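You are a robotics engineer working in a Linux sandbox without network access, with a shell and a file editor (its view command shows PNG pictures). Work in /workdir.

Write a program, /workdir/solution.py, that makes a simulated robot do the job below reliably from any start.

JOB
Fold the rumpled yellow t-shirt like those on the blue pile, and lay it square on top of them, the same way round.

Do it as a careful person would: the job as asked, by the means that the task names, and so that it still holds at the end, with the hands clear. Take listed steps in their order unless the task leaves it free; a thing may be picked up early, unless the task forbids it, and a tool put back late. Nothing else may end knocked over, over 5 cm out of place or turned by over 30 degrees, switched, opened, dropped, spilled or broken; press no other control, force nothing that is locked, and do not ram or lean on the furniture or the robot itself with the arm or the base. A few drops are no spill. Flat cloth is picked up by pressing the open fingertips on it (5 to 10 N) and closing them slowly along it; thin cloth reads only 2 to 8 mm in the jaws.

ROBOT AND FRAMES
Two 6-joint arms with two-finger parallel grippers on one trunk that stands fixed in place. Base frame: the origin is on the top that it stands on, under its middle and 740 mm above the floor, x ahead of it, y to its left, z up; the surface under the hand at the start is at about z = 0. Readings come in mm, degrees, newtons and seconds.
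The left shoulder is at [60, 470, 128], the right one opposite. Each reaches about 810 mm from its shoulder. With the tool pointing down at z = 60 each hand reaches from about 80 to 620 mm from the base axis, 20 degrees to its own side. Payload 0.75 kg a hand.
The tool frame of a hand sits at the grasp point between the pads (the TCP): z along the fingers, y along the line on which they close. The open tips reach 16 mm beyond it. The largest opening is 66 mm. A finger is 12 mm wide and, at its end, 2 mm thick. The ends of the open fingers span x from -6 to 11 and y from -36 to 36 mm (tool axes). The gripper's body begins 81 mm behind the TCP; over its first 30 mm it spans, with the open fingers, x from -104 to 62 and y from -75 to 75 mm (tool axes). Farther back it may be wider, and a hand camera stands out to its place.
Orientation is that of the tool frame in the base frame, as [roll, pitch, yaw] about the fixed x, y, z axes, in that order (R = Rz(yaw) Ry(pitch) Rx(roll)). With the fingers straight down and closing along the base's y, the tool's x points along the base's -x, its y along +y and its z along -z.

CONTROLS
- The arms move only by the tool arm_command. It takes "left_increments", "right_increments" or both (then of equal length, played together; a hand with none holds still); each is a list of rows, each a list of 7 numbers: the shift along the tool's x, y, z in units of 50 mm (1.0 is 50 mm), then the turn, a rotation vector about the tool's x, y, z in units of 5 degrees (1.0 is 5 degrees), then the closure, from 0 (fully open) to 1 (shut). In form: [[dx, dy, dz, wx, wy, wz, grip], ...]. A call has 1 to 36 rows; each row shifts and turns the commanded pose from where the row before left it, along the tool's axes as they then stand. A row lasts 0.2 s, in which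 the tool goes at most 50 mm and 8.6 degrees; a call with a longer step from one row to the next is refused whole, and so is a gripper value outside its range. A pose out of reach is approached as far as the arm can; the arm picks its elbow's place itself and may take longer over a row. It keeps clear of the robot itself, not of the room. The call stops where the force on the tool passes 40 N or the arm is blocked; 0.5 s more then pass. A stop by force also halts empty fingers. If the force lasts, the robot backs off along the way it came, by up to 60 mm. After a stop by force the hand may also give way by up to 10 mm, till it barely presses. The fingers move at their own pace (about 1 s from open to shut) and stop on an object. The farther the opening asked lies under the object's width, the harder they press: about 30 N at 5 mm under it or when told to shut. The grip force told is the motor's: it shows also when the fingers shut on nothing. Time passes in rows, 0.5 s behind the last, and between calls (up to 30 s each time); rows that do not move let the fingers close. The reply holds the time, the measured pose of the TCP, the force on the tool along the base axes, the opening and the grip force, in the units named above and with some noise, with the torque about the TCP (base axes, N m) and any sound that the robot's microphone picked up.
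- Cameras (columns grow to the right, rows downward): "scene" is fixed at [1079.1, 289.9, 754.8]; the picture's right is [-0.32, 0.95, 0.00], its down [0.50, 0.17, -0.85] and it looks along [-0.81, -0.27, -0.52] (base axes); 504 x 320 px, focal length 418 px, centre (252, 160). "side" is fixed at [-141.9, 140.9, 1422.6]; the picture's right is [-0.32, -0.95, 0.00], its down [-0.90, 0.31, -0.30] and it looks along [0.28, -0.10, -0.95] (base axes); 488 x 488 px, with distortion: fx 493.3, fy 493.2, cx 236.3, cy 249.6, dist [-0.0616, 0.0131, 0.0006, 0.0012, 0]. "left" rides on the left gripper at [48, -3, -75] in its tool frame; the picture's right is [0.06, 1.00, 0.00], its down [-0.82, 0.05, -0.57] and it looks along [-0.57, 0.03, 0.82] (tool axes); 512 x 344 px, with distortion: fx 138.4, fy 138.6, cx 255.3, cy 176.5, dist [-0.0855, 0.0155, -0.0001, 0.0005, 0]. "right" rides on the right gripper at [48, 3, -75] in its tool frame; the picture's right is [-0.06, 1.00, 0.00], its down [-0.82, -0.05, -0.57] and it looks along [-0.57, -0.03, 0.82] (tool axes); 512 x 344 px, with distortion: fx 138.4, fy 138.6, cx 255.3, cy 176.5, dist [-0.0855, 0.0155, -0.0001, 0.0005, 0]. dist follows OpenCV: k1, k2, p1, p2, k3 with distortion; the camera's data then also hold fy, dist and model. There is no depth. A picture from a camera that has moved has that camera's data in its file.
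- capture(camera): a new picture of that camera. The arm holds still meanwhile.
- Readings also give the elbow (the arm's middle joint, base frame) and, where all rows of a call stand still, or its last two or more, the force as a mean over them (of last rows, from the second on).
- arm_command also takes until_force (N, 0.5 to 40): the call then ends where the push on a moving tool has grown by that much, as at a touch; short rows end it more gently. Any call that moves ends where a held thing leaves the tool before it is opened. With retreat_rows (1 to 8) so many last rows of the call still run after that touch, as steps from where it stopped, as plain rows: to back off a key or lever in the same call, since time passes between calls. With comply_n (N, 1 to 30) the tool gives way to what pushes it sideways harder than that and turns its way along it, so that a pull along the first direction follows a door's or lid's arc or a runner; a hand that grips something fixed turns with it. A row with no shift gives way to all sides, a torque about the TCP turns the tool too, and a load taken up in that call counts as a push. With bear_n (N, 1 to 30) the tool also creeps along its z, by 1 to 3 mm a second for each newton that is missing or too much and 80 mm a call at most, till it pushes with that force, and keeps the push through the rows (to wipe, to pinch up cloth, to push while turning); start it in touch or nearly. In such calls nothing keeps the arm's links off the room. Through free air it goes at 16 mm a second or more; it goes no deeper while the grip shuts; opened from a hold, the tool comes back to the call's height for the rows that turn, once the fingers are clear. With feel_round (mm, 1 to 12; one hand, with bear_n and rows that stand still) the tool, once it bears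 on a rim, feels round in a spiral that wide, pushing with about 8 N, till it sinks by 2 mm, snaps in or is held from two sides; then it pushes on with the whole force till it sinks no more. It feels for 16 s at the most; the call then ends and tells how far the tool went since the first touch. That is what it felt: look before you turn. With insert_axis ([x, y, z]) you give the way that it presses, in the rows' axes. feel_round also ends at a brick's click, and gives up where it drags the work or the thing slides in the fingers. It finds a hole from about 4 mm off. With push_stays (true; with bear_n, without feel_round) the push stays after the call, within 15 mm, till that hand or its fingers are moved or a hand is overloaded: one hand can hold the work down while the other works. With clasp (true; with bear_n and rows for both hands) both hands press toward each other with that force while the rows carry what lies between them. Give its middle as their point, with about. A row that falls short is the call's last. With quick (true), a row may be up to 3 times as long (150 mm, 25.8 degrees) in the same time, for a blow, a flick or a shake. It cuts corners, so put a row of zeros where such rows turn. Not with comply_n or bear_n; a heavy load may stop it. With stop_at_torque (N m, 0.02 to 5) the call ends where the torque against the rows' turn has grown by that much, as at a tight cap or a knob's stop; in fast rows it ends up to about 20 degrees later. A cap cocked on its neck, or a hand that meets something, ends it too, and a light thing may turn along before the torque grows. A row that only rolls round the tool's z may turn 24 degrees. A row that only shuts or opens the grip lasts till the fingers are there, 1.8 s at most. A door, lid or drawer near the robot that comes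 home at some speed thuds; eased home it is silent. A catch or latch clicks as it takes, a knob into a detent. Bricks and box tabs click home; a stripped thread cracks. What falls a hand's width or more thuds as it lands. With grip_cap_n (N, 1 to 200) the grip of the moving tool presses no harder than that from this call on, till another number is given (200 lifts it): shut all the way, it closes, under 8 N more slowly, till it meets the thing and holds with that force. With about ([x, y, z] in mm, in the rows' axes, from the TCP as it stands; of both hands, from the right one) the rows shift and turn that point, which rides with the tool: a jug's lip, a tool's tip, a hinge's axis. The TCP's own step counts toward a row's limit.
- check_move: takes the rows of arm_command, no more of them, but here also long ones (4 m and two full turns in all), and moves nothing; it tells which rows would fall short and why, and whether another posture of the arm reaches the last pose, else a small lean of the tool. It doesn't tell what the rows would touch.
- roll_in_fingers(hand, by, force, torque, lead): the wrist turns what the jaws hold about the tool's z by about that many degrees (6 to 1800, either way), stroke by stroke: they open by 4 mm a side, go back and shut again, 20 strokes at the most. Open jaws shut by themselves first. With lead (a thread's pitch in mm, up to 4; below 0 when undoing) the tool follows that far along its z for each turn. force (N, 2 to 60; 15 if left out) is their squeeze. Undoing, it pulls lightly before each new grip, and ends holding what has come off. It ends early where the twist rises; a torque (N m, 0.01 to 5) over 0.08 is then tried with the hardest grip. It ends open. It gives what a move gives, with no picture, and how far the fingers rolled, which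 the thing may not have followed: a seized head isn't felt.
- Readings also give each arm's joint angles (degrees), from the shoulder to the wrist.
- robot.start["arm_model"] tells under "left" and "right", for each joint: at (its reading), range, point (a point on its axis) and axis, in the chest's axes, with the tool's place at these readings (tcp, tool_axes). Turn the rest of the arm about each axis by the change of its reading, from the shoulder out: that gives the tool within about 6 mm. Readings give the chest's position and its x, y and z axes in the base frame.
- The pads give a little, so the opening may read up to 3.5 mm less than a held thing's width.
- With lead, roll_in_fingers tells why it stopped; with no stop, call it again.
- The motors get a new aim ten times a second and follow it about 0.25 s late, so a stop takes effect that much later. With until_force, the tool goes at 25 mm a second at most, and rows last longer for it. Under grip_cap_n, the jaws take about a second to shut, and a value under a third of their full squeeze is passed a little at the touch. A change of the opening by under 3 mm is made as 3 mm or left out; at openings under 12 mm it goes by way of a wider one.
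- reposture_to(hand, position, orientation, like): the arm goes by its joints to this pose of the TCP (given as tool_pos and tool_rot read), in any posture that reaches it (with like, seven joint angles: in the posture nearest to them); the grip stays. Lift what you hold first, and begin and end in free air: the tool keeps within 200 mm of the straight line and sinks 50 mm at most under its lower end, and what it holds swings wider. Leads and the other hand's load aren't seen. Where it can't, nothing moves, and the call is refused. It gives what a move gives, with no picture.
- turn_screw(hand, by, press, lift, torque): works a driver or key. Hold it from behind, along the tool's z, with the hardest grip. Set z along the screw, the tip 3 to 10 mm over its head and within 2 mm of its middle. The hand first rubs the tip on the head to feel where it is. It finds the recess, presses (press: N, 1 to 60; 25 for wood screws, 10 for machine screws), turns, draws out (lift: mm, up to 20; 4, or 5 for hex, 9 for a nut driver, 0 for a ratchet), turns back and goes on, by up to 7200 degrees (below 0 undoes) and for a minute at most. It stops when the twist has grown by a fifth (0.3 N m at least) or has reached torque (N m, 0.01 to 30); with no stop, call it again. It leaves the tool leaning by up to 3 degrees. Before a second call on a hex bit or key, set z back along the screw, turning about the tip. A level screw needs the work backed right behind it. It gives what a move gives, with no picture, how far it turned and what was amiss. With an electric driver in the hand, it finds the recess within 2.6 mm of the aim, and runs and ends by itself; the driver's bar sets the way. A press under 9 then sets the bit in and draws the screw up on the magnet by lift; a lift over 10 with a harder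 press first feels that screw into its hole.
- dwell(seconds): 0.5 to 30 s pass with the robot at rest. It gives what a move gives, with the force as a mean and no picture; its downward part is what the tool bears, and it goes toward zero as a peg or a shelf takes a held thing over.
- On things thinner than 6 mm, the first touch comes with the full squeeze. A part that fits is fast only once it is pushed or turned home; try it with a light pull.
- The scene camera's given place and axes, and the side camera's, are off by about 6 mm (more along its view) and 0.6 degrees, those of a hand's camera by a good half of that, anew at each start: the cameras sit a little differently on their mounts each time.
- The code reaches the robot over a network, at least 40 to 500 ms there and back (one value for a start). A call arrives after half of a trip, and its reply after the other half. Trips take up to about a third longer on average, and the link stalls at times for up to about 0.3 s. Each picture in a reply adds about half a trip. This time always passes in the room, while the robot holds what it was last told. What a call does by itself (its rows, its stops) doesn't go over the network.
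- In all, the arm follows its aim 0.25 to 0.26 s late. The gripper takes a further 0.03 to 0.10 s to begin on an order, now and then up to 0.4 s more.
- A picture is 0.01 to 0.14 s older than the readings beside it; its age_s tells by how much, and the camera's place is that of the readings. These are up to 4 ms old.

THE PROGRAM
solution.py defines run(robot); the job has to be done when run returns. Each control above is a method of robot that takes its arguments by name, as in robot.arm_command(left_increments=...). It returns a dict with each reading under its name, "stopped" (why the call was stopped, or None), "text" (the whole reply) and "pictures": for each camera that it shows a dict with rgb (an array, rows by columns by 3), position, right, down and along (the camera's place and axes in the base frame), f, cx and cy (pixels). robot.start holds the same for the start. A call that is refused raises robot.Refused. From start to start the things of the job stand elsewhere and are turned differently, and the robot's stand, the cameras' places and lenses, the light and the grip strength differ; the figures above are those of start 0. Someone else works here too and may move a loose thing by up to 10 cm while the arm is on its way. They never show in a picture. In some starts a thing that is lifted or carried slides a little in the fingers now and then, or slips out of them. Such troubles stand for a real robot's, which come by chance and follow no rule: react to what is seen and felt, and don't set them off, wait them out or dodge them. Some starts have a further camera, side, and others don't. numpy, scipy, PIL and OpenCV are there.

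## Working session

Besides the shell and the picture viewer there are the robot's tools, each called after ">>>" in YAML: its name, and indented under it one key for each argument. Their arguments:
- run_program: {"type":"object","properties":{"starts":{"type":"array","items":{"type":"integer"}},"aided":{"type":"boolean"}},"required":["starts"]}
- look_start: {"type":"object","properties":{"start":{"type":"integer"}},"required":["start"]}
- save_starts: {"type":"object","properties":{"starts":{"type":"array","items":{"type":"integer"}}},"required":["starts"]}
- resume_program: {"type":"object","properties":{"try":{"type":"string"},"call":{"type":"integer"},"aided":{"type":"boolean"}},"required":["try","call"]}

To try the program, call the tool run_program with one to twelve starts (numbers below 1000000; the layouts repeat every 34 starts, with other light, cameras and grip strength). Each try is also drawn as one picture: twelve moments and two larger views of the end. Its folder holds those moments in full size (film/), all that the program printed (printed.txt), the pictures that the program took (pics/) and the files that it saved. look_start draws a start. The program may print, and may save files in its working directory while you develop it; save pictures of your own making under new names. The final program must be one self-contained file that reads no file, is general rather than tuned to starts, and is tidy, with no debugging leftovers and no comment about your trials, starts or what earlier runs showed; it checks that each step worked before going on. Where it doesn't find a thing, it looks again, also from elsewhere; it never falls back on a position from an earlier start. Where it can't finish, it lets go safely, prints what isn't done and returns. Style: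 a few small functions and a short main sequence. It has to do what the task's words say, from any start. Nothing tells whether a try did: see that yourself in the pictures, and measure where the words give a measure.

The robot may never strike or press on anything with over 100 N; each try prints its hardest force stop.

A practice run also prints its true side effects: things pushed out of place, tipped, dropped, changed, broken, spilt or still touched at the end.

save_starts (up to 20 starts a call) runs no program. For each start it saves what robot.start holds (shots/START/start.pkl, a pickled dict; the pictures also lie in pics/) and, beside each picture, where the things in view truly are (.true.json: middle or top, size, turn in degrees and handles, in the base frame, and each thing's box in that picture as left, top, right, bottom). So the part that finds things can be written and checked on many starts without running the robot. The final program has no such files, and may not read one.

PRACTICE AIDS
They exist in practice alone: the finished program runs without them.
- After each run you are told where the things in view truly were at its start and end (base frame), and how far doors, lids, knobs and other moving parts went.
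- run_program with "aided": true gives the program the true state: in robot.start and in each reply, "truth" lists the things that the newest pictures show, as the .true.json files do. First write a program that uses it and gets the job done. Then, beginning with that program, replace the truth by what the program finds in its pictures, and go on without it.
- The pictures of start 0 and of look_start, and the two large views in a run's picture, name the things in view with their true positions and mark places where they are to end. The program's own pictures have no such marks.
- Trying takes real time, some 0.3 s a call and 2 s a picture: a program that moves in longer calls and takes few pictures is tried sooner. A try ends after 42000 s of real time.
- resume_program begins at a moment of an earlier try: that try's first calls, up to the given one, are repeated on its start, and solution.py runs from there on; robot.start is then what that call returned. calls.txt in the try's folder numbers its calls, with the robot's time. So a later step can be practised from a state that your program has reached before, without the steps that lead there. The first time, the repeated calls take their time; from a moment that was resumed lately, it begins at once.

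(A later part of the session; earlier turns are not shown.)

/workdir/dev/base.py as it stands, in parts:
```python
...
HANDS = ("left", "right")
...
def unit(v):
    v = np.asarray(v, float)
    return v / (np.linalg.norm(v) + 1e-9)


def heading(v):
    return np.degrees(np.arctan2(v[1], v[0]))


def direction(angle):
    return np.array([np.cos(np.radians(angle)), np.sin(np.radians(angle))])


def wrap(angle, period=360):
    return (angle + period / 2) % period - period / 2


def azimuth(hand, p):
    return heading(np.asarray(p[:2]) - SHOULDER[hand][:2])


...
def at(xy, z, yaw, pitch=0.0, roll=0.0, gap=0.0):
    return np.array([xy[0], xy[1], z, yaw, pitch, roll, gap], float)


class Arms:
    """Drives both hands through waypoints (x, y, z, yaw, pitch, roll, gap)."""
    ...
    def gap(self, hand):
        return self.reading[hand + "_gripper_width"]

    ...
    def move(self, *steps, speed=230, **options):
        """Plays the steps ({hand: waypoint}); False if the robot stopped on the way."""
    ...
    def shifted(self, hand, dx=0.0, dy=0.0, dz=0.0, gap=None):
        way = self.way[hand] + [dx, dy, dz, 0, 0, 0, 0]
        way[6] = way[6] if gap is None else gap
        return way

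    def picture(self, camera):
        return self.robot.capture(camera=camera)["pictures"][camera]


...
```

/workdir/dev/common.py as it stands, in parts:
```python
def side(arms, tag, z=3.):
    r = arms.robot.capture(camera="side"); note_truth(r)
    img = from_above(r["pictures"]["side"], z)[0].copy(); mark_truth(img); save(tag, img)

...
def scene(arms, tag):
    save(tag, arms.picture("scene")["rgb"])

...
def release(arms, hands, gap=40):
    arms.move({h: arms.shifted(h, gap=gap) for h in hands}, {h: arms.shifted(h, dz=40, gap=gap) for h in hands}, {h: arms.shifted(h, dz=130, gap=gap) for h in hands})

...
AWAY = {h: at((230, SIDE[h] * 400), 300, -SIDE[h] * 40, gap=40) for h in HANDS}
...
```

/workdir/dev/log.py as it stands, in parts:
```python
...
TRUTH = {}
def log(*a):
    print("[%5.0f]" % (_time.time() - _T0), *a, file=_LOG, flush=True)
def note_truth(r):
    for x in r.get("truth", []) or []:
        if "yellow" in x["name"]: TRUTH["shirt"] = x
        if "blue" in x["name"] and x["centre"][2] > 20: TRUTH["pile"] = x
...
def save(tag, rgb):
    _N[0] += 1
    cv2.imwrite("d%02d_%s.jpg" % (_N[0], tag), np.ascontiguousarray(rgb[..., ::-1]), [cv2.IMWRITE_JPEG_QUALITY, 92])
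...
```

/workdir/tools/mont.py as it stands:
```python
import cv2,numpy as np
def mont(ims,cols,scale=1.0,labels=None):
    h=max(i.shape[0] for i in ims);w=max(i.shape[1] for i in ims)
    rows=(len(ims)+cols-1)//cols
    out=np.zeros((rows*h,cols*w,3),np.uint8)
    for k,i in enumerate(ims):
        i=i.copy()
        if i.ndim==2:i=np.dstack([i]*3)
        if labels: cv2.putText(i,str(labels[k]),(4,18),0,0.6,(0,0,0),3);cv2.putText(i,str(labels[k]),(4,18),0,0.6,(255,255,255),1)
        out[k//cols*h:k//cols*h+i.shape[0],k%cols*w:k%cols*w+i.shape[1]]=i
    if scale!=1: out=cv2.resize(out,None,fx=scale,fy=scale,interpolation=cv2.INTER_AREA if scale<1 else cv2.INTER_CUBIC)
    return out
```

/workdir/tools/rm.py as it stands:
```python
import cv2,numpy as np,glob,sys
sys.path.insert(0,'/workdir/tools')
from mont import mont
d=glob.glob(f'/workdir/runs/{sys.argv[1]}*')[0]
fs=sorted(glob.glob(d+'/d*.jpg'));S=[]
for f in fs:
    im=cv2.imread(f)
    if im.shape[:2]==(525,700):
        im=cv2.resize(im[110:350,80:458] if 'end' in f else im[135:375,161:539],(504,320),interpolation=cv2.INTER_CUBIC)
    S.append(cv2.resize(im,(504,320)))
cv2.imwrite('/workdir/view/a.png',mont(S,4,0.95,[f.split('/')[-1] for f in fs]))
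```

View /workdir/view/a.png

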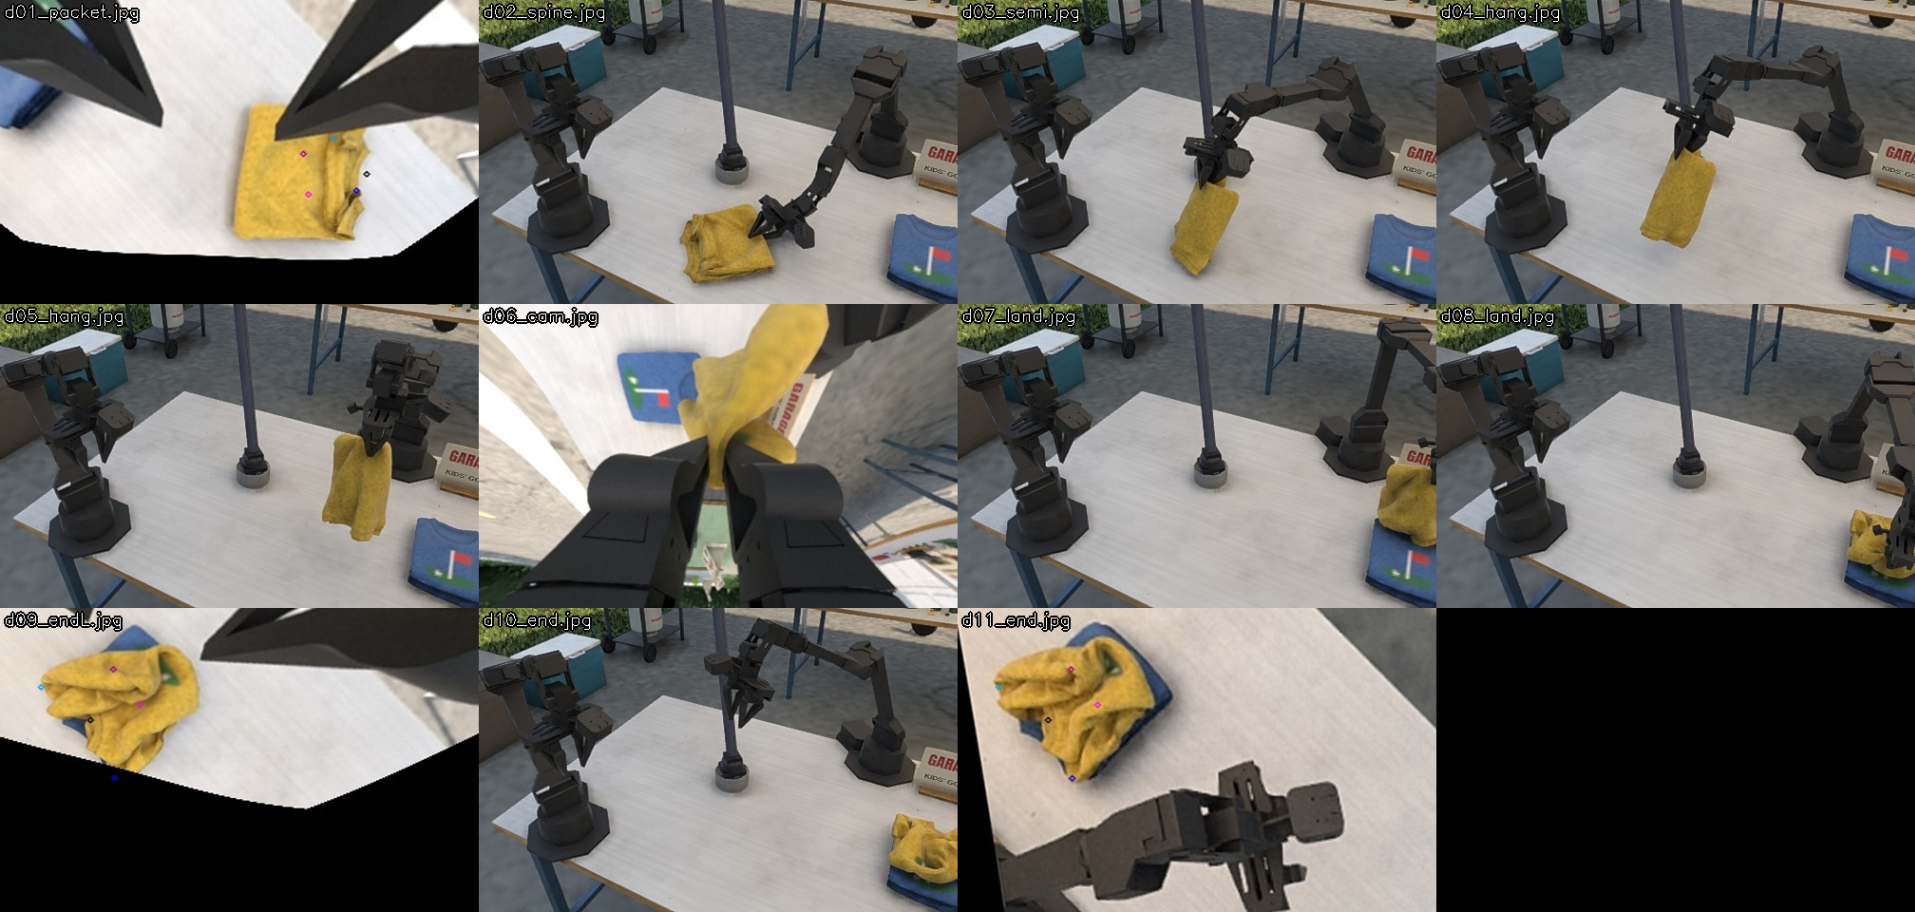

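```bash
cd /workdir
cat > dev/exp11.py <<'E'

def main(robot):
    arms = Arms(robot); note_truth(robot.start)
    pile, cdir = np.array([441., 344]), direction(136)
    h = "left"; a = unit([-21., -205]); edge = np.array([265., -4])
    yaw = heading(a) + 90
    def low(uu, z, g, tilt):
        t = np.radians(tilt); half = g / 2 + 2
        return at(edge + a * (uu + half * np.cos(t)), z + half * np.sin(t), yaw, roll=-tilt, gap=g)
    arms.move({h: low(-20, 90, 66, 55)}, {h: low(-20, 35, 66, 60)}); arms.move({h: low(-20, -3, 66, 60), "speed": 80})
    arms.move({h: low(85, -3, 66, 60), "speed": 60}); scene(arms, "in"); save("cam", arms.picture(h)["rgb"])
    arms.move({h: low(90, 12, 0, 58), "rows": 6}, {"rows": 2}); log("spine", arms.gap(h))
    p = arms.way[h][:2].copy(); turn = wrap(heading(cdir) - heading(-a))
    arms.move({h: at(p + a * 10, 60, yaw, roll=-35)}, {h: at(p + a * 40, 130, yaw, roll=0)}, speed=150); scene(arms, "semi")
    arms.move({h: at(p + a * 50, 220, yaw)}, speed=150); scene(arms, "hang"); save("cam", arms.picture(h)["rgb"])
    arms.move({h: at((350, 130), 260, yaw + turn)}, speed=150); scene(arms, "hang")
    arms.move({h: at(pile + cdir * 150, 260, yaw + turn)}, speed=150); save("cam", arms.picture(h)["rgb"])
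    arms.move({h: at(pile + cdir * 150, 175, yaw + turn)}, {h: at(pile + cdir * 60, 150, yaw + turn)}, speed=110); scene(arms, "land")
    arms.move({h: at(pile + cdir * 0, 100, yaw + turn, roll=5)}, {h: at(pile - cdir * 40, 62, yaw + turn, roll=15)}, speed=110); scene(arms, "land")
    arms.move({h: arms.shifted(h, gap=30)}, {h: arms.shifted(h, *(-cdir * 50), 25, gap=40)}, {h: at(pile - cdir * 100, 170, yaw + turn, gap=50)}, speed=110)
    arms.move({h: at((150, -50), 300, -80, gap=40)}); scene(arms, "end"); side(arms, "end", 60.)
    log(TRUTH["shirt"])
E
cat dev/base.py dev/log.py dev/common.py dev/exp11.py > solution.py; python3 tools/fake.py 119 100
```

```text
, [158.0, -23.0, 1.0]], 'lies_open': 0.2, 'neck': [162.0, 154.0, 2.0], 'box': [121, 209, 218, 285]}
```

>>> resume_program:
  try: "018_start119"
  call: 66
  aided: true

```text
start 119: the program ran to its end; ended at 189 s after 23 calls; force stops 1, the hardest at 43 N; side effects: none; picture: runs/020_start119/film.png
truly, at the start (base frame, mm): yellow t-shirt middle [202.0, 60.0, 28.0], its own corners (two of the hem, then the upper outer ends) [[222.0, -2.0, 2.0], [278.0, 71.0, 2.0], [284.0, 111.0, 1.0], [158.0, -23.0, 1.0]], the middle of its top edge [162.0, 154.0, 2.0], 20% lying open; folded blue t-shirt middle [441.0, 344.0, 31.0], turned 46.0 degrees; folded blue t-shirt middle [448.0, 349.0, 10.0], turned 44.0 degrees; sale sign middle [262.0, 587.0, 71.0], turned 45.0 degrees
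truly, at the end (base frame, mm): yellow t-shirt middle [404.0, 381.0, 57.0], its own corners (two of the hem, then the upper outer ends) [[297.0, 387.0, 3.0], [404.0, 486.0, 2.0], [369.0, 368.0, 63.0], [417.0, 426.0, 54.0]], the middle of its top edge [364.0, 449.0, 12.0], 26% lying open
```

```bash
cd /workdir; python3 tools/rm.py 020; cut -c1-200 runs/020_start119/log.txt
```

```text
[    2] t=153.1 | l [269, 14, 75] e[2, 1, 1] w65.9 F[1, -2, 2]  
[    3] t=154.6 | l [271, 13, 39] e[4, 1, 4] w65.2 F[-2, 7, 11]  
[    6] t=156.3 | l [276, -5, 39] e[20, 87, 4] w65.5 F[4, -6, -1] stopped in row 4 (left hand): the force on the tool passed its limit at 43 N (the readings are from after the stop); the commanded pos
[   23] t=160.0 | l [261, -73, 25] e[3, 8, 3] w4.7 F[-3, 6, 4]  
[   23] spine 4.7
[   45] t=162.7 | l [247, -129, 138] e[-3, 0, -7] w4.1 F[-1, 3, -1]  
[   60] t=165.0 | l [248, -137, 214] e[0, -2, -20] w4.1 F[0, -1, -4]  
[   83] t=169.1 | l [350, 126, 285] e[0, -4, 9] w4.1 F[6, -7, 4]  
[  101] t=172.8 | l [334, 450, 286] e[1, 2, 10] w4.1 F[4, 0, 2]  
[  119] t=176.5 | l [392, 388, 168] e[-6, 2, 2] w4.1 F[-4, 2, -1]  
[  140] t=179.4 | l [471, 313, 79] e[-1, -1, 2] w4.1 F[-7, 4, 0]  
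[  160] t=182.5 | l [516, 271, 176] e[3, -4, -10] w50.0 F[5, -3, 1]  
[  162] t=187.3 | l [148, -44, 319] e[-1, 1, 4] w41.0 F[1, -4, 3]  
[  163] truth [[297.0, 387.0, 3.0], [404.0, 486.0, 2.0], [369.0, 368.0, 63.0], [417.0, 426.0, 54.0]] [364.0, 449.0, 12.0] 0.26 97.0
[  163] {'name': 'yellow t-shirt', 'centre': [404.0, 381.0, 57.0], 'corners': [[282.0, 402.0, 50.0], [379.0, 274.0, 59.0], [521.0, 399.0, 72.0], [431.0, 505.0, 9.0]], 'top_z': 97.0, 'own_corners': [[2
```

View /workdir/view/a.png

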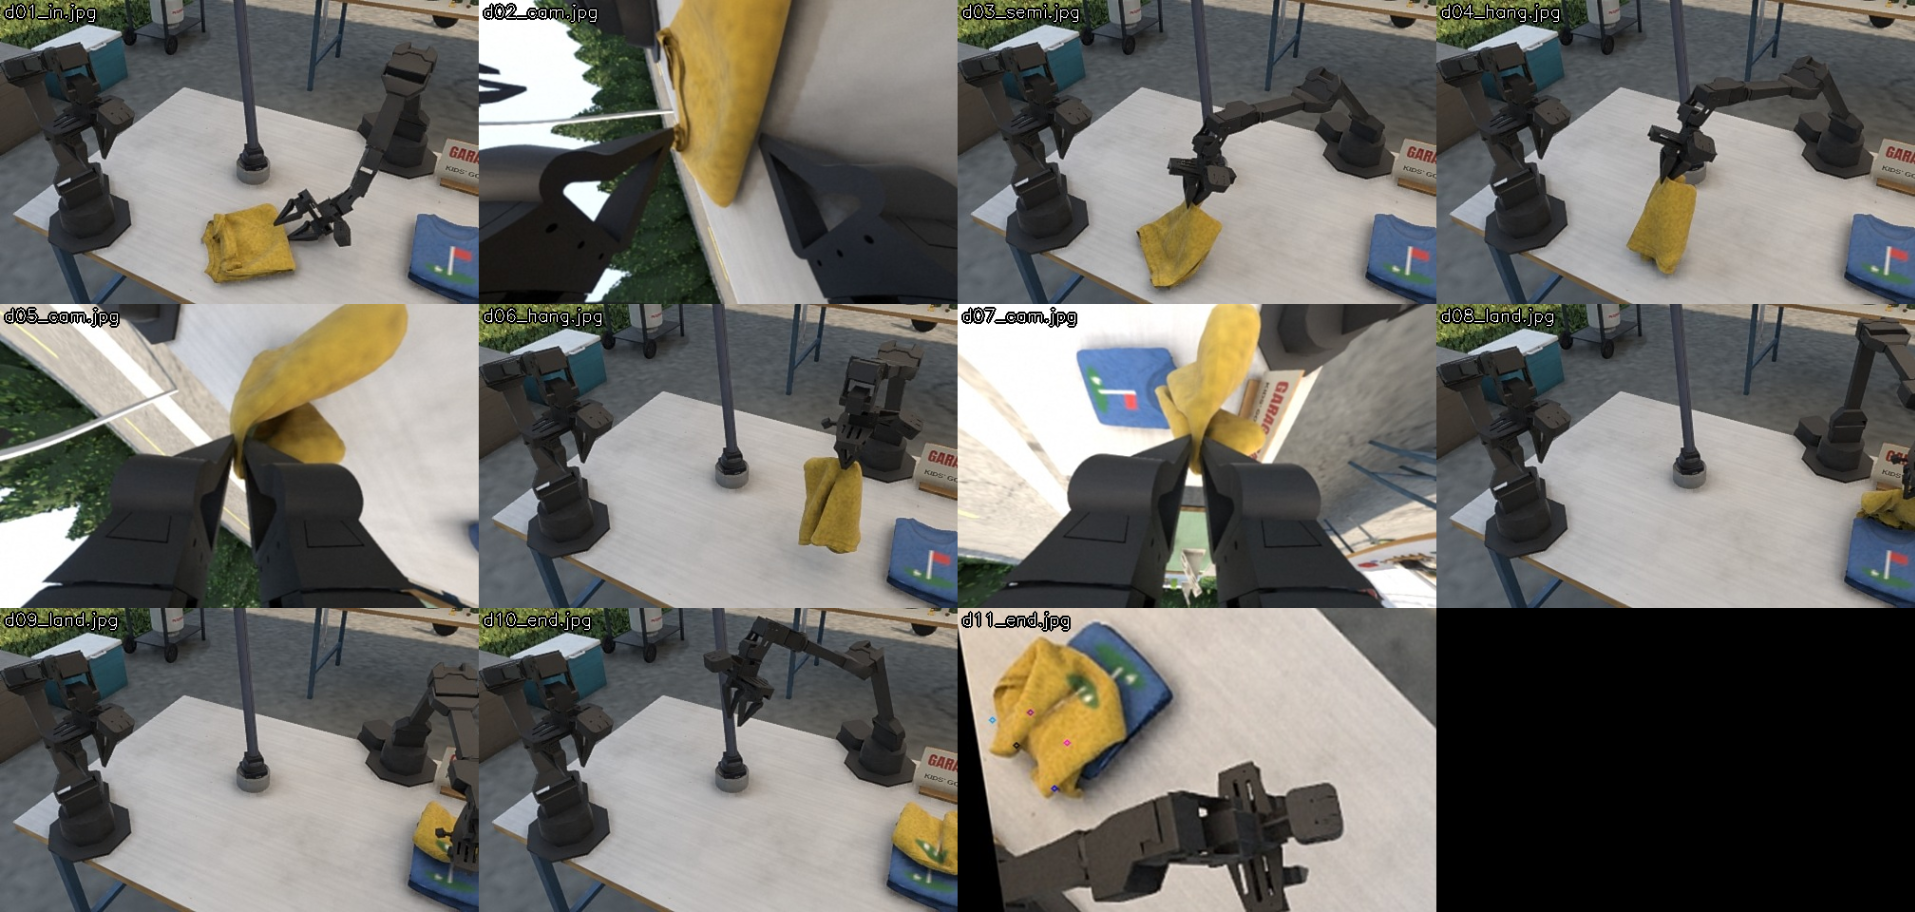

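```bash
cd /workdir
python3 - <<'E'
s=open('dev/exp11.py').read()
s=s.replace("""arms.move({h: low(-20, 90, 66, 55)}, {h: low(-20, 35, 66, 60)}); arms.move({h: low(-20, -3, 66, 60), "speed": 80})
    arms.move({h: low(85, -3, 66, 60), "speed": 60})""","""arms.move({h: low(-15, 90, 66, 52)}, {h: low(-15, 35, 66, 52)}); arms.move({h: low(-15, -2, 66, 52), "speed": 80})
    arms.move({h: low(20, 1, 66, 52)}, {h: low(55, 8, 66, 58)}, {h: low(105, 22, 66, 68)}, speed=60)""")
s=s.replace("low(90, 12, 0, 58)","low(105, 35, 0, 66)")
s=s.replace("at(p + a * 10, 60, yaw, roll=-35)","at(p + a * 10, 70, yaw, roll=-35)")
open('dev/exp12.py','w').write(s)
E
cat dev/base.py dev/log.py dev/common.py dev/exp12.py > solution.py; python3 tools/fake.py 119 100
```

```text
, [158.0, -23.0, 1.0]], 'lies_open': 0.2, 'neck': [162.0, 154.0, 2.0], 'box': [121, 209, 218, 285]}
```

>>> resume_program:
  try: "018_start119"
  call: 66
  aided: true

```text
start 119: the program ran to its end; ended at 189 s after 23 calls; force stops 1, the hardest at 40 N; side effects: none; picture: runs/021_start119/film.png
truly, at the start (base frame, mm): yellow t-shirt middle [202.0, 60.0, 28.0], its own corners (two of the hem, then the upper outer ends) [[222.0, -2.0, 2.0], [278.0, 71.0, 2.0], [284.0, 111.0, 1.0], [158.0, -23.0, 1.0]], the middle of its top edge [162.0, 154.0, 2.0], 20% lying open; folded blue t-shirt middle [441.0, 344.0, 31.0], turned 46.0 degrees; folded blue t-shirt middle [448.0, 349.0, 10.0], turned 44.0 degrees; sale sign middle [262.0, 587.0, 71.0], turned 45.0 degrees
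truly, at the end (base frame, mm): yellow t-shirt middle [400.0, 384.0, 59.0], its own corners (two of the hem, then the upper outer ends) [[278.0, 391.0, 20.0], [411.0, 492.0, 2.0], [355.0, 391.0, 50.0], [408.0, 421.0, 52.0]], the middle of its top edge [357.0, 444.0, 17.0], 24% lying open
```

```bash
cd /workdir; python3 tools/rm.py 021; cut -c1-200 runs/021_start119/log.txt
```

```text
[    2] t=153.1 | l [271, 4, 74] e[5, 2, 1] w65.9 F[1, -1, 2]  
[    3] t=154.6 | l [268, 2, 38] e[2, -1, 3] w65.5 F[0, 3, 8]  
[    6] t=156.2 | l [273, -11, 38] e[18, 96, -22] w65.5 F[4, -6, 0] stopped in row 4 (left hand): the force on the tool passed its limit at 40 N (the readings are from after the stop); the commanded p
[   21] t=159.9 | l [258, -88, 44] e[3, 7, 0] w4.3 F[-2, 5, 3]  
[   21] spine 4.3
[   41] t=162.6 | l [245, -142, 135] e[-3, 0, -10] w4.3 F[-2, 5, -2]  
[   55] t=164.9 | l [248, -153, 216] e[1, -3, -16] w4.3 F[0, 0, -4]  
[   77] t=169.3 | l [353, 126, 284] e[3, -4, 8] w4.3 F[6, -7, 4]  
[  100] t=173.0 | l [333, 450, 286] e[0, 2, 10] w4.3 F[4, 0, 2]  
[  120] t=176.7 | l [391, 388, 169] e[-7, 2, 3] w4.3 F[-4, 2, -1]  
[  141] t=179.6 | l [470, 312, 78] e[-2, -1, 1] w4.3 F[-7, 4, 0]  
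[  159] t=182.6 | l [518, 271, 178] e[5, -4, -8] w50.6 F[8, -4, 3]  
[  162] t=187.2 | l [148, -43, 316] e[-2, 2, 1] w41.6 F[0, 5, -4]  
[  163] truth [[278.0, 391.0, 20.0], [411.0, 492.0, 2.0], [355.0, 391.0, 50.0], [408.0, 421.0, 52.0]] [357.0, 444.0, 17.0] 0.24 105.0
[  163] {'name': 'yellow t-shirt', 'centre': [400.0, 384.0, 59.0], 'corners': [[423.0, 509.0, 29.0], [278.0, 391.0, 20.0], [396.0, 277.0, 59.0], [495.0, 354.0, 56.0]], 'top_z': 105.0, 'own_corners': [
```

View /workdir/view/a.png

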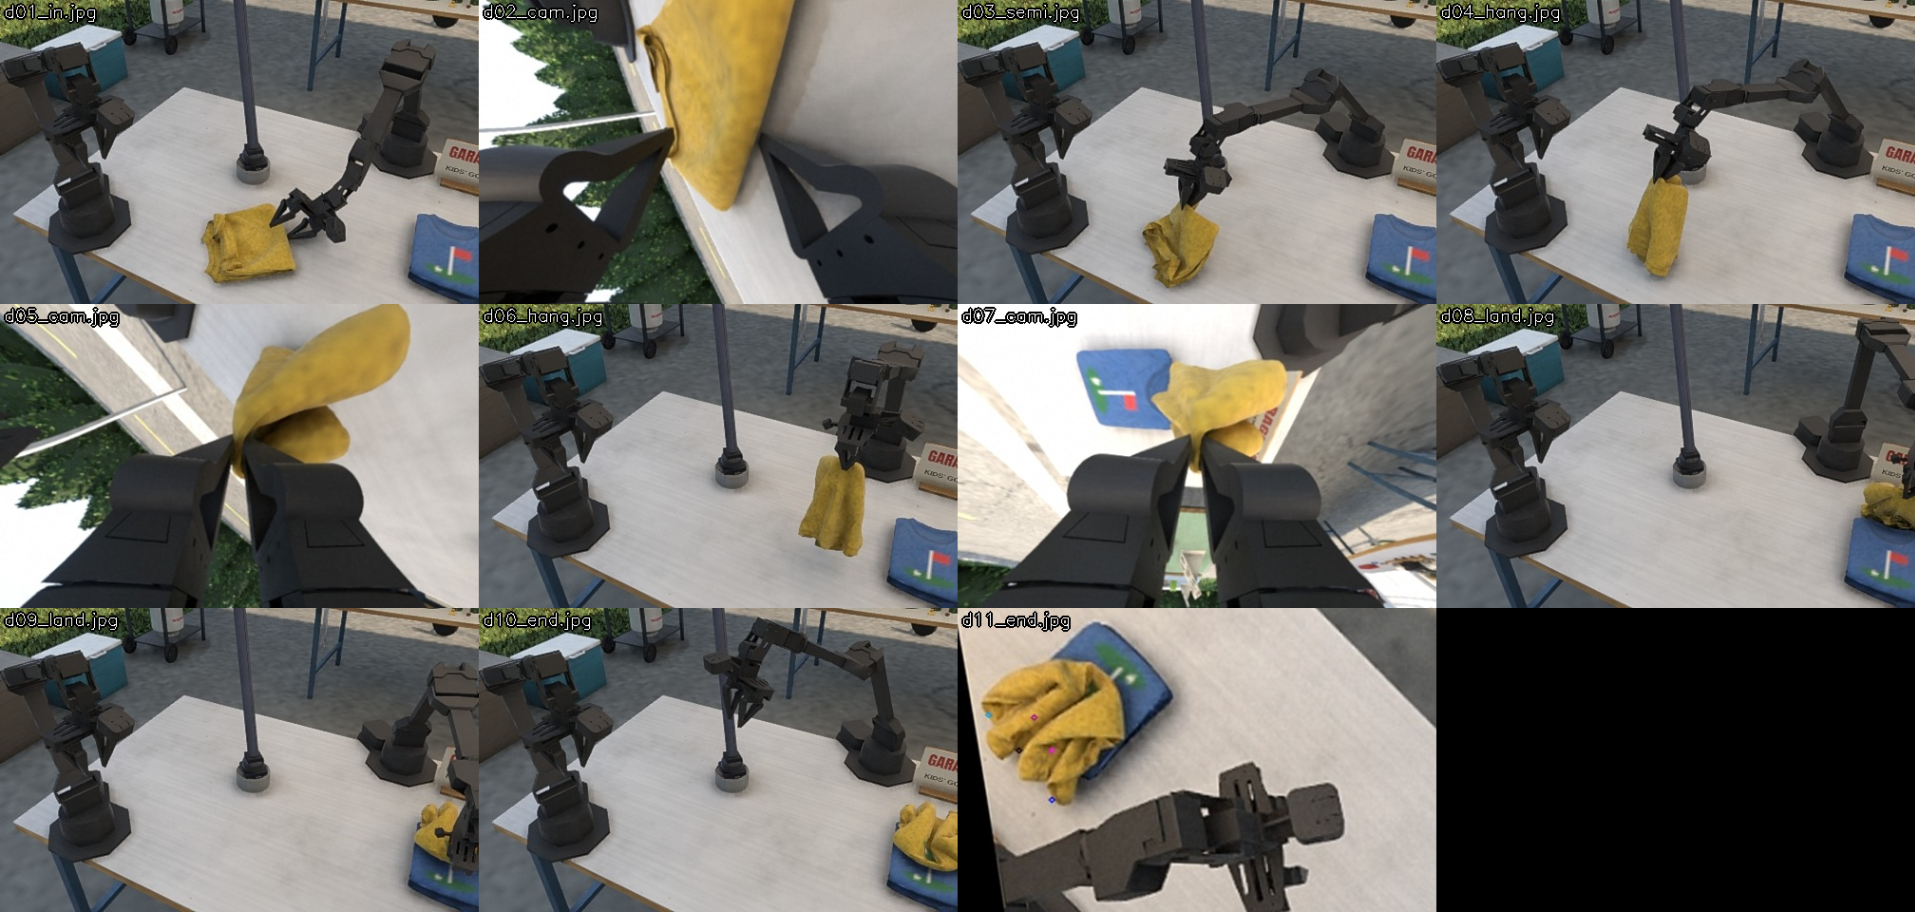

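```bash
cd /workdir
python3 - <<'E'
s=open('dev/exp12.py').read()
s=s.replace("""arms.move({h: low(-15, 90, 66, 52)}, {h: low(-15, 35, 66, 52)}); arms.move({h: low(-15, -2, 66, 52), "speed": 80})
    arms.move({h: low(20, 1, 66, 52)}, {h: low(55, 8, 66, 58)}, {h: low(105, 22, 66, 68)}, speed=60)""","""arms.move({h: low(-35, 90, 66, 55)}, {h: low(-35, 35, 66, 55)}); arms.move({h: low(-20, 5, 66, 55), "speed": 80})
    for k in range(3):
        if arms.move({h: low(20, 5 + 3 * k, 66, 55)}, speed=50, until_force=12): break
    arms.move({h: low(55, 12, 66, 60)}, {h: low(105, 25, 66, 70)}, speed=60)""")
open('dev/exp12.py','w').write(s)
E
cat dev/base.py dev/log.py dev/common.py dev/exp12.py > solution.py; python3 tools/fake.py 119 100
```

```text
, [158.0, -23.0, 1.0]], 'lies_open': 0.2, 'neck': [162.0, 154.0, 2.0], 'box': [121, 209, 218, 285]}
```

>>> resume_program:
  try: "018_start119"
  call: 66
  aided: true

```text
start 119: the program ran to its end; ended at 192 s after 24 calls; force stops 0; side effects: none; picture: runs/022_start119/film.png
truly, at the start (base frame, mm): yellow t-shirt middle [202.0, 60.0, 28.0], its own corners (two of the hem, then the upper outer ends) [[222.0, -2.0, 2.0], [278.0, 71.0, 2.0], [284.0, 111.0, 1.0], [158.0, -23.0, 1.0]], the middle of its top edge [162.0, 154.0, 2.0], 20% lying open; folded blue t-shirt middle [441.0, 344.0, 31.0], turned 46.0 degrees; folded blue t-shirt middle [448.0, 349.0, 10.0], turned 44.0 degrees; sale sign middle [262.0, 587.0, 71.0], turned 45.0 degrees
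truly, at the end (base frame, mm): yellow t-shirt middle [426.0, 356.0, 62.0], its own corners (two of the hem, then the upper outer ends) [[309.0, 380.0, 24.0], [429.0, 505.0, 27.0], [422.0, 339.0, 52.0], [466.0, 372.0, 66.0]], the middle of its top edge [382.0, 453.0, 39.0], 25% lying open
```

```bash
cd /workdir; python3 tools/rm.py 022; cut -c1-200 runs/022_start119/log.txt
```

```text
[    2] t=153.1 | l [273, 26, 74] e[5, 2, 2] w65.9 F[1, -1, 2]  
[    3] t=154.6 | l [265, 13, 39] e[-1, 4, -4] w65.9 F[-2, 4, 4]  
[   10] t=157.2 | l [260, -29, 40] e[-2, 2, -3] w65.9 F[-2, 5, 1]  
[   24] t=159.5 | l [256, -104, 59] e[1, 2, -5] w66.1 F[-2, 5, 2]  
[   56] t=163.1 | l [255, -99, 46] e[-1, -5, 2] w6.5 F[0, -1, 2]  
[   56] spine 6.5
[   80] t=165.8 | l [248, -144, 130] e[0, -2, -15] w6.3 F[0, -1, -1]  
[   96] t=168.1 | l [251, -152, 216] e[4, -3, -16] w6.3 F[0, -1, -3]  
[  126] t=172.4 | l [349, 126, 291] e[-1, -4, 15] w6.1 F[7, -7, 4]  
[  154] t=176.1 | l [331, 449, 287] e[-2, 1, 11] w6.1 F[5, 0, 4]  
[  180] t=179.6 | l [390, 392, 169] e[-8, 6, 3] w6.1 F[-5, 2, -1]  
[  210] t=182.7 | l [472, 315, 81] e[-1, 2, 4] w6.3 F[-8, 4, 0]  
[  239] t=185.8 | l [518, 268, 176] e[5, -6, -10] w50.0 F[10, -4, 2]  
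[  243] t=190.3 | l [150, -46, 319] e[1, -2, 4] w41.0 F[-2, 10, -6]  
[  244] truth [[309.0, 380.0, 24.0], [429.0, 505.0, 27.0], [422.0, 339.0, 52.0], [466.0, 372.0, 66.0]] [382.0, 453.0, 39.0] 0.25 129.0
[  244] {'name': 'yellow t-shirt', 'centre': [426.0, 356.0, 62.0], 'corners': [[301.0, 382.0, 31.0], [413.0, 231.0, 60.0], [502.0, 289.0, 87.0], [419.0, 507.0, 28.0]], 'top_z': 129.0, 'own_corners': [
```

View /workdir/view/a.png

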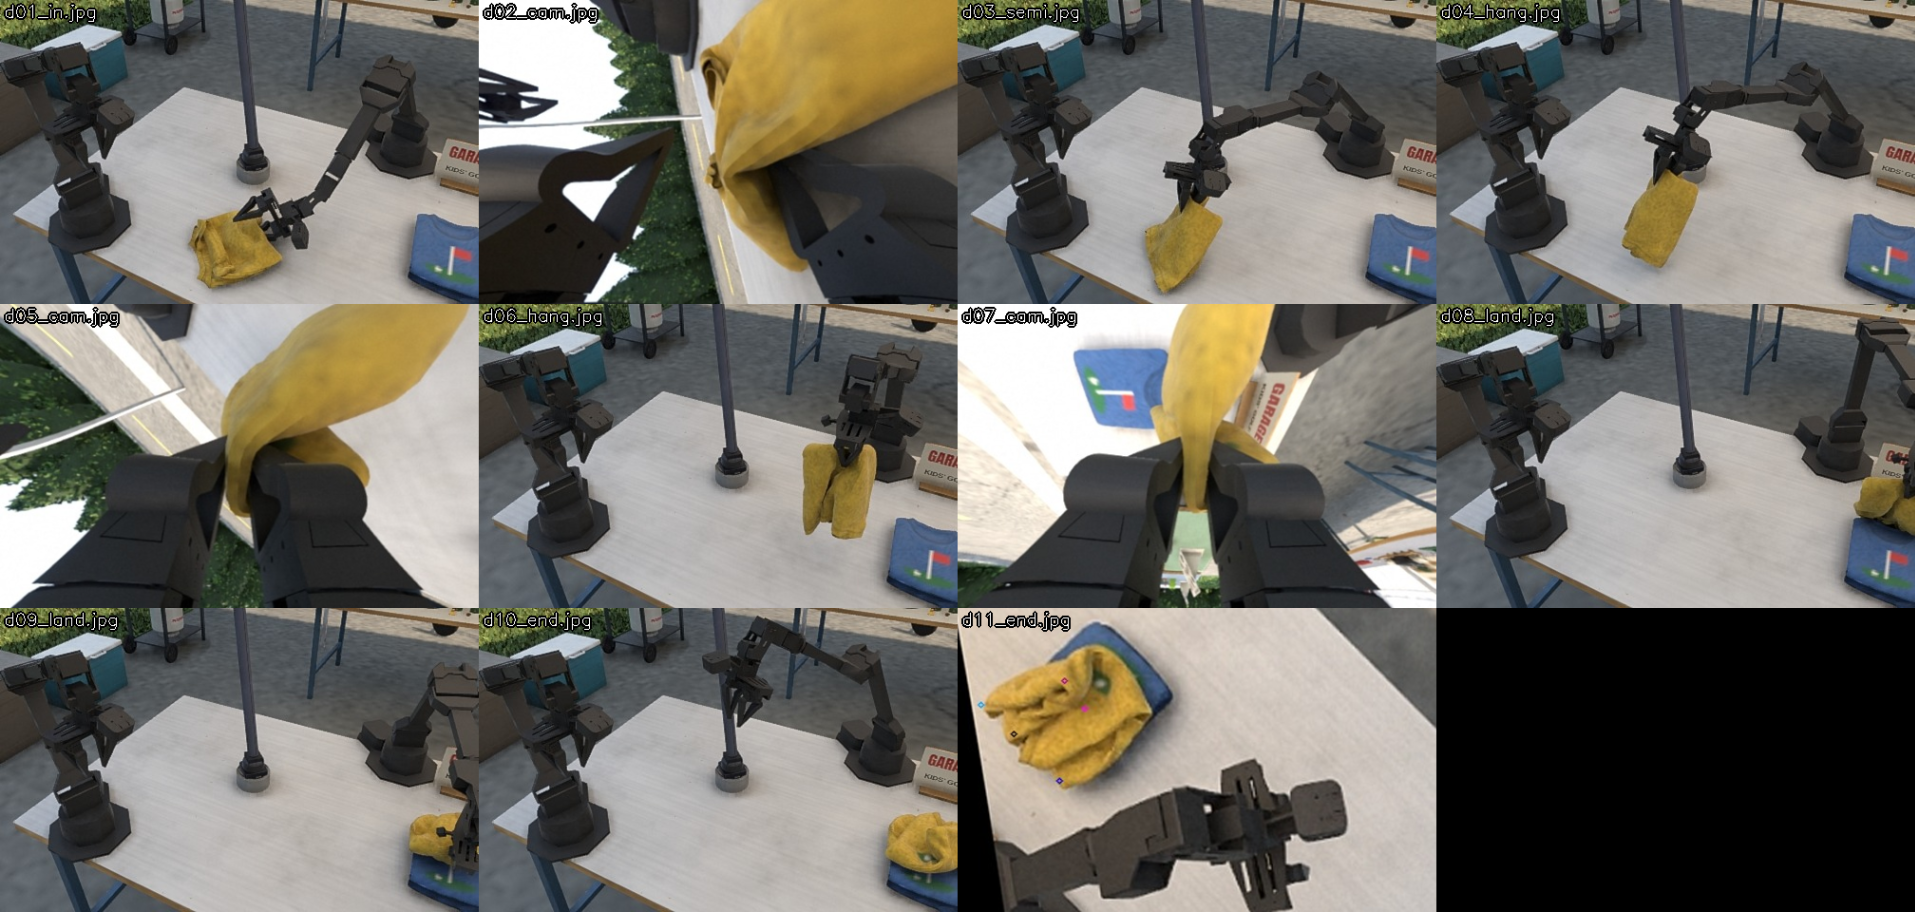

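```bash
cd /workdir
cat >> dev/common.py <<'E'

def pinch2(arms, goals, gap=50, press=7, z0=0):
    def W(h, z, g):
        w = goals[h].copy(); w[2] = z0 + z; w[6] = g; return w
    arms.move({h: W(h, 95, gap) for h in goals}, {h: W(h, 45, gap) for h in goals})
    arms.move({**{h: W(h, 6, gap) for h in goals}, "speed": 70})
    arms.move({**{h: W(h, 6, gap) for h in goals}, "rows": 2}, {**{h: W(h, 6, 0) for h in goals}, "rows": 1}, bear_n=press)
    log("pinched", {h: arms.gap(h) for h in goals})
E
cat > dev/exp13.py <<'E'

def main(robot):
    arms = Arms(robot); note_truth(robot.start)
    pile, cdir = np.array([441., 344]), direction(136)
    a = unit([-21., -205]); n = np.array([-a[1], a[0]]); edge = np.array([266., -4])
    V = {"left": 82., "right": -82.}; yaw = heading(n)
    def W(c, turn, z, gap=0):
        return {h: at(c + direction(yaw + turn) * V[h], z, yaw + turn, pitch=-12 * np.sign(V[h]), gap=gap) for h in HANDS}
    g = edge + a * 12
    pinch2(arms, W(g, 0, 0), 48, 9); scene(arms, "pinch")
    turn = wrap(heading(-cdir) - heading(a))
    centre = pile - 265 * direction(78); end = centre - cdir * 92
    arms.move(W(g + a * 20, 0, 80), W(g + a * 90, 0, 180), W(g + a * 110, 0, 240), speed=170); scene(arms, "hang")
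    arms.move(W(end + cdir * 240, turn, 240), speed=150); scene(arms, "hang")
    arms.move(W(end + cdir * 235, turn, 195), W(end + cdir * 130, turn, 135), W(end + cdir * 45, turn, 70), W(end, turn, 22), speed=150); scene(arms, "lay")
    release(arms, HANDS, 36)
    arms.move(AWAY); side(arms, "flip", 15.); scene(arms, "flip")
E
cat dev/base.py dev/log.py dev/common.py dev/exp13.py > solution.py; python3 tools/fake.py 119 100
```

```text
0, 2.0], [278.0, 71.0, 2.0], [284.0, 111.0, 1.0], [158.0, -23.0, 1.0]] [162.0, 154.0, 2.0] 0.2 73.0
```

>>> resume_program:
  try: "018_start119"
  call: 66
  aided: true

```text
start 119: the program ran to its end; ended at 177 s after 14 calls; force stops 0; side effects: none; picture: runs/023_start119/film.png
truly, at the start (base frame, mm): yellow t-shirt middle [202.0, 60.0, 28.0], its own corners (two of the hem, then the upper outer ends) [[222.0, -2.0, 2.0], [278.0, 71.0, 2.0], [284.0, 111.0, 1.0], [158.0, -23.0, 1.0]], the middle of its top edge [162.0, 154.0, 2.0], 20% lying open; folded blue t-shirt middle [441.0, 344.0, 31.0], turned 46.0 degrees; folded blue t-shirt middle [448.0, 349.0, 10.0], turned 44.0 degrees; sale sign middle [262.0, 587.0, 71.0], turned 45.0 degrees
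truly, at the end (base frame, mm): yellow t-shirt middle [397.0, 82.0, 15.0], its own corners (two of the hem, then the upper outer ends) [[289.0, 46.0, 2.0], [416.0, 201.0, 2.0], [362.0, 98.0, 9.0], [283.0, 88.0, 3.0]], the middle of its top edge [349.0, 188.0, 2.0], 34% lying open; sale sign middle [262.0, 587.0, 71.0], turned 45.0 degrees; folded blue t-shirt middle [441.0, 344.0, 31.0], turned 46.0 degrees; folded blue t-shirt middle [448.0, 349.0, 10.0], turned 44.0 degrees
```

```bash
cd /workdir; python3 tools/rm.py 023; cut -c1-200 runs/023_start119/log.txt; tail -1 runs/023_start119/calls.txt
```

```text
[    3] t=153.4 | l [352, -16, 53] e[3, 7, -8] w48.1 F[-6, 10, -1] | r [182, -6, 65] e[2, 1, 4] w48.1 F[1, 1, 3]  
[   10] t=154.9 | l [351, -25, 26] e[2, -1, 4] w48.1 F[1, -1, 3] | r [182, -6, 27] e[2, 1, 5] w48.2 F[-1, 0, 10]  
[   39] t=157.8 | l [347, -28, 23] e[-2, -5, 2] w7.7 F[-1, 0, 12] | r [182, -5, 25] e[2, 2, 3] w2.2 F[0, -1, 10]  
[   39] pinched {'left': 7.7, 'right': 2.2}
[   72] t=161.2 | l [334, -126, 221] e[0, -3, -31] w6.3 F[1, -3, -2] | r [165, -118, 241] e[-4, -1, -14] w2.2 F[0, 0, -4]  
[  104] t=165.6 | l [336, 246, 267] e[-3, -3, 12] w6.1 F[5, -4, 3] | r [213, 122, 251] e[-6, 1, -3] w2.2 F[-2, -2, 0]  
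[  140] t=169.9 | l [508, 90, 42] e[-2, 7, 5] w6.1 F[-7, 5, -1] | r [395, -39, 41] e[2, 1, 4] w2.2 F[1, 2, 1]  
[  156] t=172.2 | l [508, 84, 152] e[-1, -1, -15] w36.2 F[8, -5, 1] | r [394, -43, 154] e[1, -2, -14] w36.2 F[0, -1, -2]  
[  159] t=175.7 | l [232, 392, 331] e[2, -8, 15] w39.1 F[2, -2, 3] | r [230, -399, 324] e[0, 1, 8] w39.1 F[1, 1, 0]  
[  160] truth [[289.0, 46.0, 2.0], [416.0, 201.0, 2.0], [362.0, 98.0, 9.0], [283.0, 88.0, 3.0]] [349.0, 188.0, 2.0] 0.34 40.0
80 176.7 s capture
```

View /workdir/view/a.png

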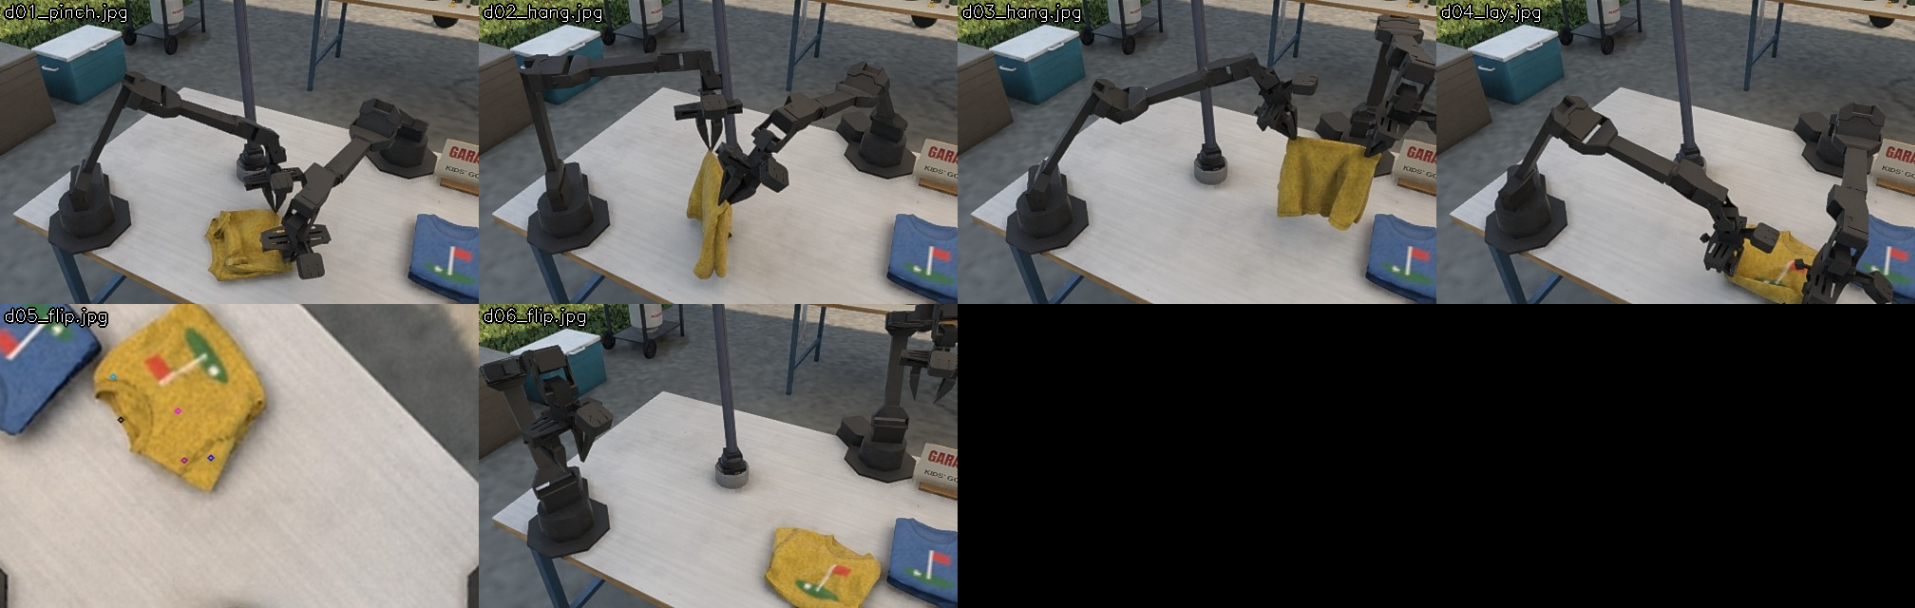

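```bash
cd /workdir
cat > dev/exp14.py <<'E'

def main(robot):
    arms = Arms(robot); note_truth(robot.start)
    pile, cdir = np.array([441., 344]), direction(136); nn = direction(46)
    h = "left"; g = np.array([436., 190]); yaw = -44
    pinch2(arms, {h: at(g, 0, yaw, roll=-12)}, 44, 9, 2); scene(arms, "pinch")
    end = pile + cdir * 38 + nn * 72; d = unit(end - g)
    arms.move({h: at(g + d * 5, 50, yaw, roll=-12)}, {h: at(g + d * 40, 85, yaw, roll=-12)}, speed=100); scene(arms, "up"); side(arms, "up")
    arms.move({h: at(g + d * 130, 85, yaw, roll=-12)}, speed=100); scene(arms, "mid");  side(arms, "mid")
    arms.move({h: at(end - d * 25, 75, yaw, roll=-12)}, {h: at(end, 55, yaw, roll=-12)}, speed=100)
    release(arms, [h], 36)
    arms.move({h: at((150, -50), 300, -80, gap=40)}); scene(arms, "end"); side(arms, "end", 60.)
    log(TRUTH["shirt"], TRUTH["pile"])
E
cat dev/base.py dev/log.py dev/common.py dev/exp14.py > solution.py; python3 tools/fake.py 119 100
cat > dev/exp15.py <<'E'

def main(robot):
    arms = Arms(robot); note_truth(robot.start)
    o = np.array([287., 216.]); a = unit(np.array([257., -199]) - o); n = np.array([-a[1], a[0]]); d = heading(a)
    def B(u, v): return o + a * u + n * v
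    V = {"left": -82., "right": 86.}
    pinch2(arms, {"left": at(B(378, V["left"]), 0, azimuth("left", B(378, -82))), "right": at(B(378, V["right"]), 0, d + 180, roll=-10 * -1)}, 44, 9)
    yaw = {h: arms.way[h][3] for h in HANDS}
    scene(arms, "pinch")
    def W(u, z, roll=15): return {h: at(B(u, V[h]), z, yaw[h], roll=(roll if h == "left" else 0)) for h in HANDS}
    arms.move(W(355, 60, 5), W(290, 130), W(205, 155), speed=200); scene(arms, "top")
    arms.move(W(125, 135), W(55, 75), W(22, 30), speed=200); scene(arms, "down")
    release(arms, HANDS, 36)
    arms.move(AWAY); side(arms, "packet", 15.); scene(arms, "packet")
E
```

```text
189.0, 229.0, 21.0], 'yaw': 46.0, 'tilt': 0, 'foot_top_z': [21.0, 42.0], 'box': [22, 121, 94, 220]}
```

>>> resume_program:
  try: "023_start119"
  call: 80
  aided: true

```text
start 119: the program ran to its end; ended at 204 s after 15 calls; force stops 0; side effects: none; picture: runs/024_start119/film.png
truly, at the start (base frame, mm): yellow t-shirt middle [202.0, 60.0, 28.0], its own corners (two of the hem, then the upper outer ends) [[222.0, -2.0, 2.0], [278.0, 71.0, 2.0], [284.0, 111.0, 1.0], [158.0, -23.0, 1.0]], the middle of its top edge [162.0, 154.0, 2.0], 20% lying open; folded blue t-shirt middle [441.0, 344.0, 31.0], turned 46.0 degrees; folded blue t-shirt middle [448.0, 349.0, 10.0], turned 44.0 degrees; sale sign middle [262.0, 587.0, 71.0], turned 45.0 degrees
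truly, at the end (base frame, mm): yellow t-shirt middle [445.0, 300.0, 43.0], its own corners (two of the hem, then the upper outer ends) [[348.0, 205.0, 2.0], [454.0, 449.0, 47.0], [407.0, 313.0, 47.0], [330.0, 251.0, 3.0]], the middle of its top edge [384.0, 408.0, 43.0], 36% lying open
```

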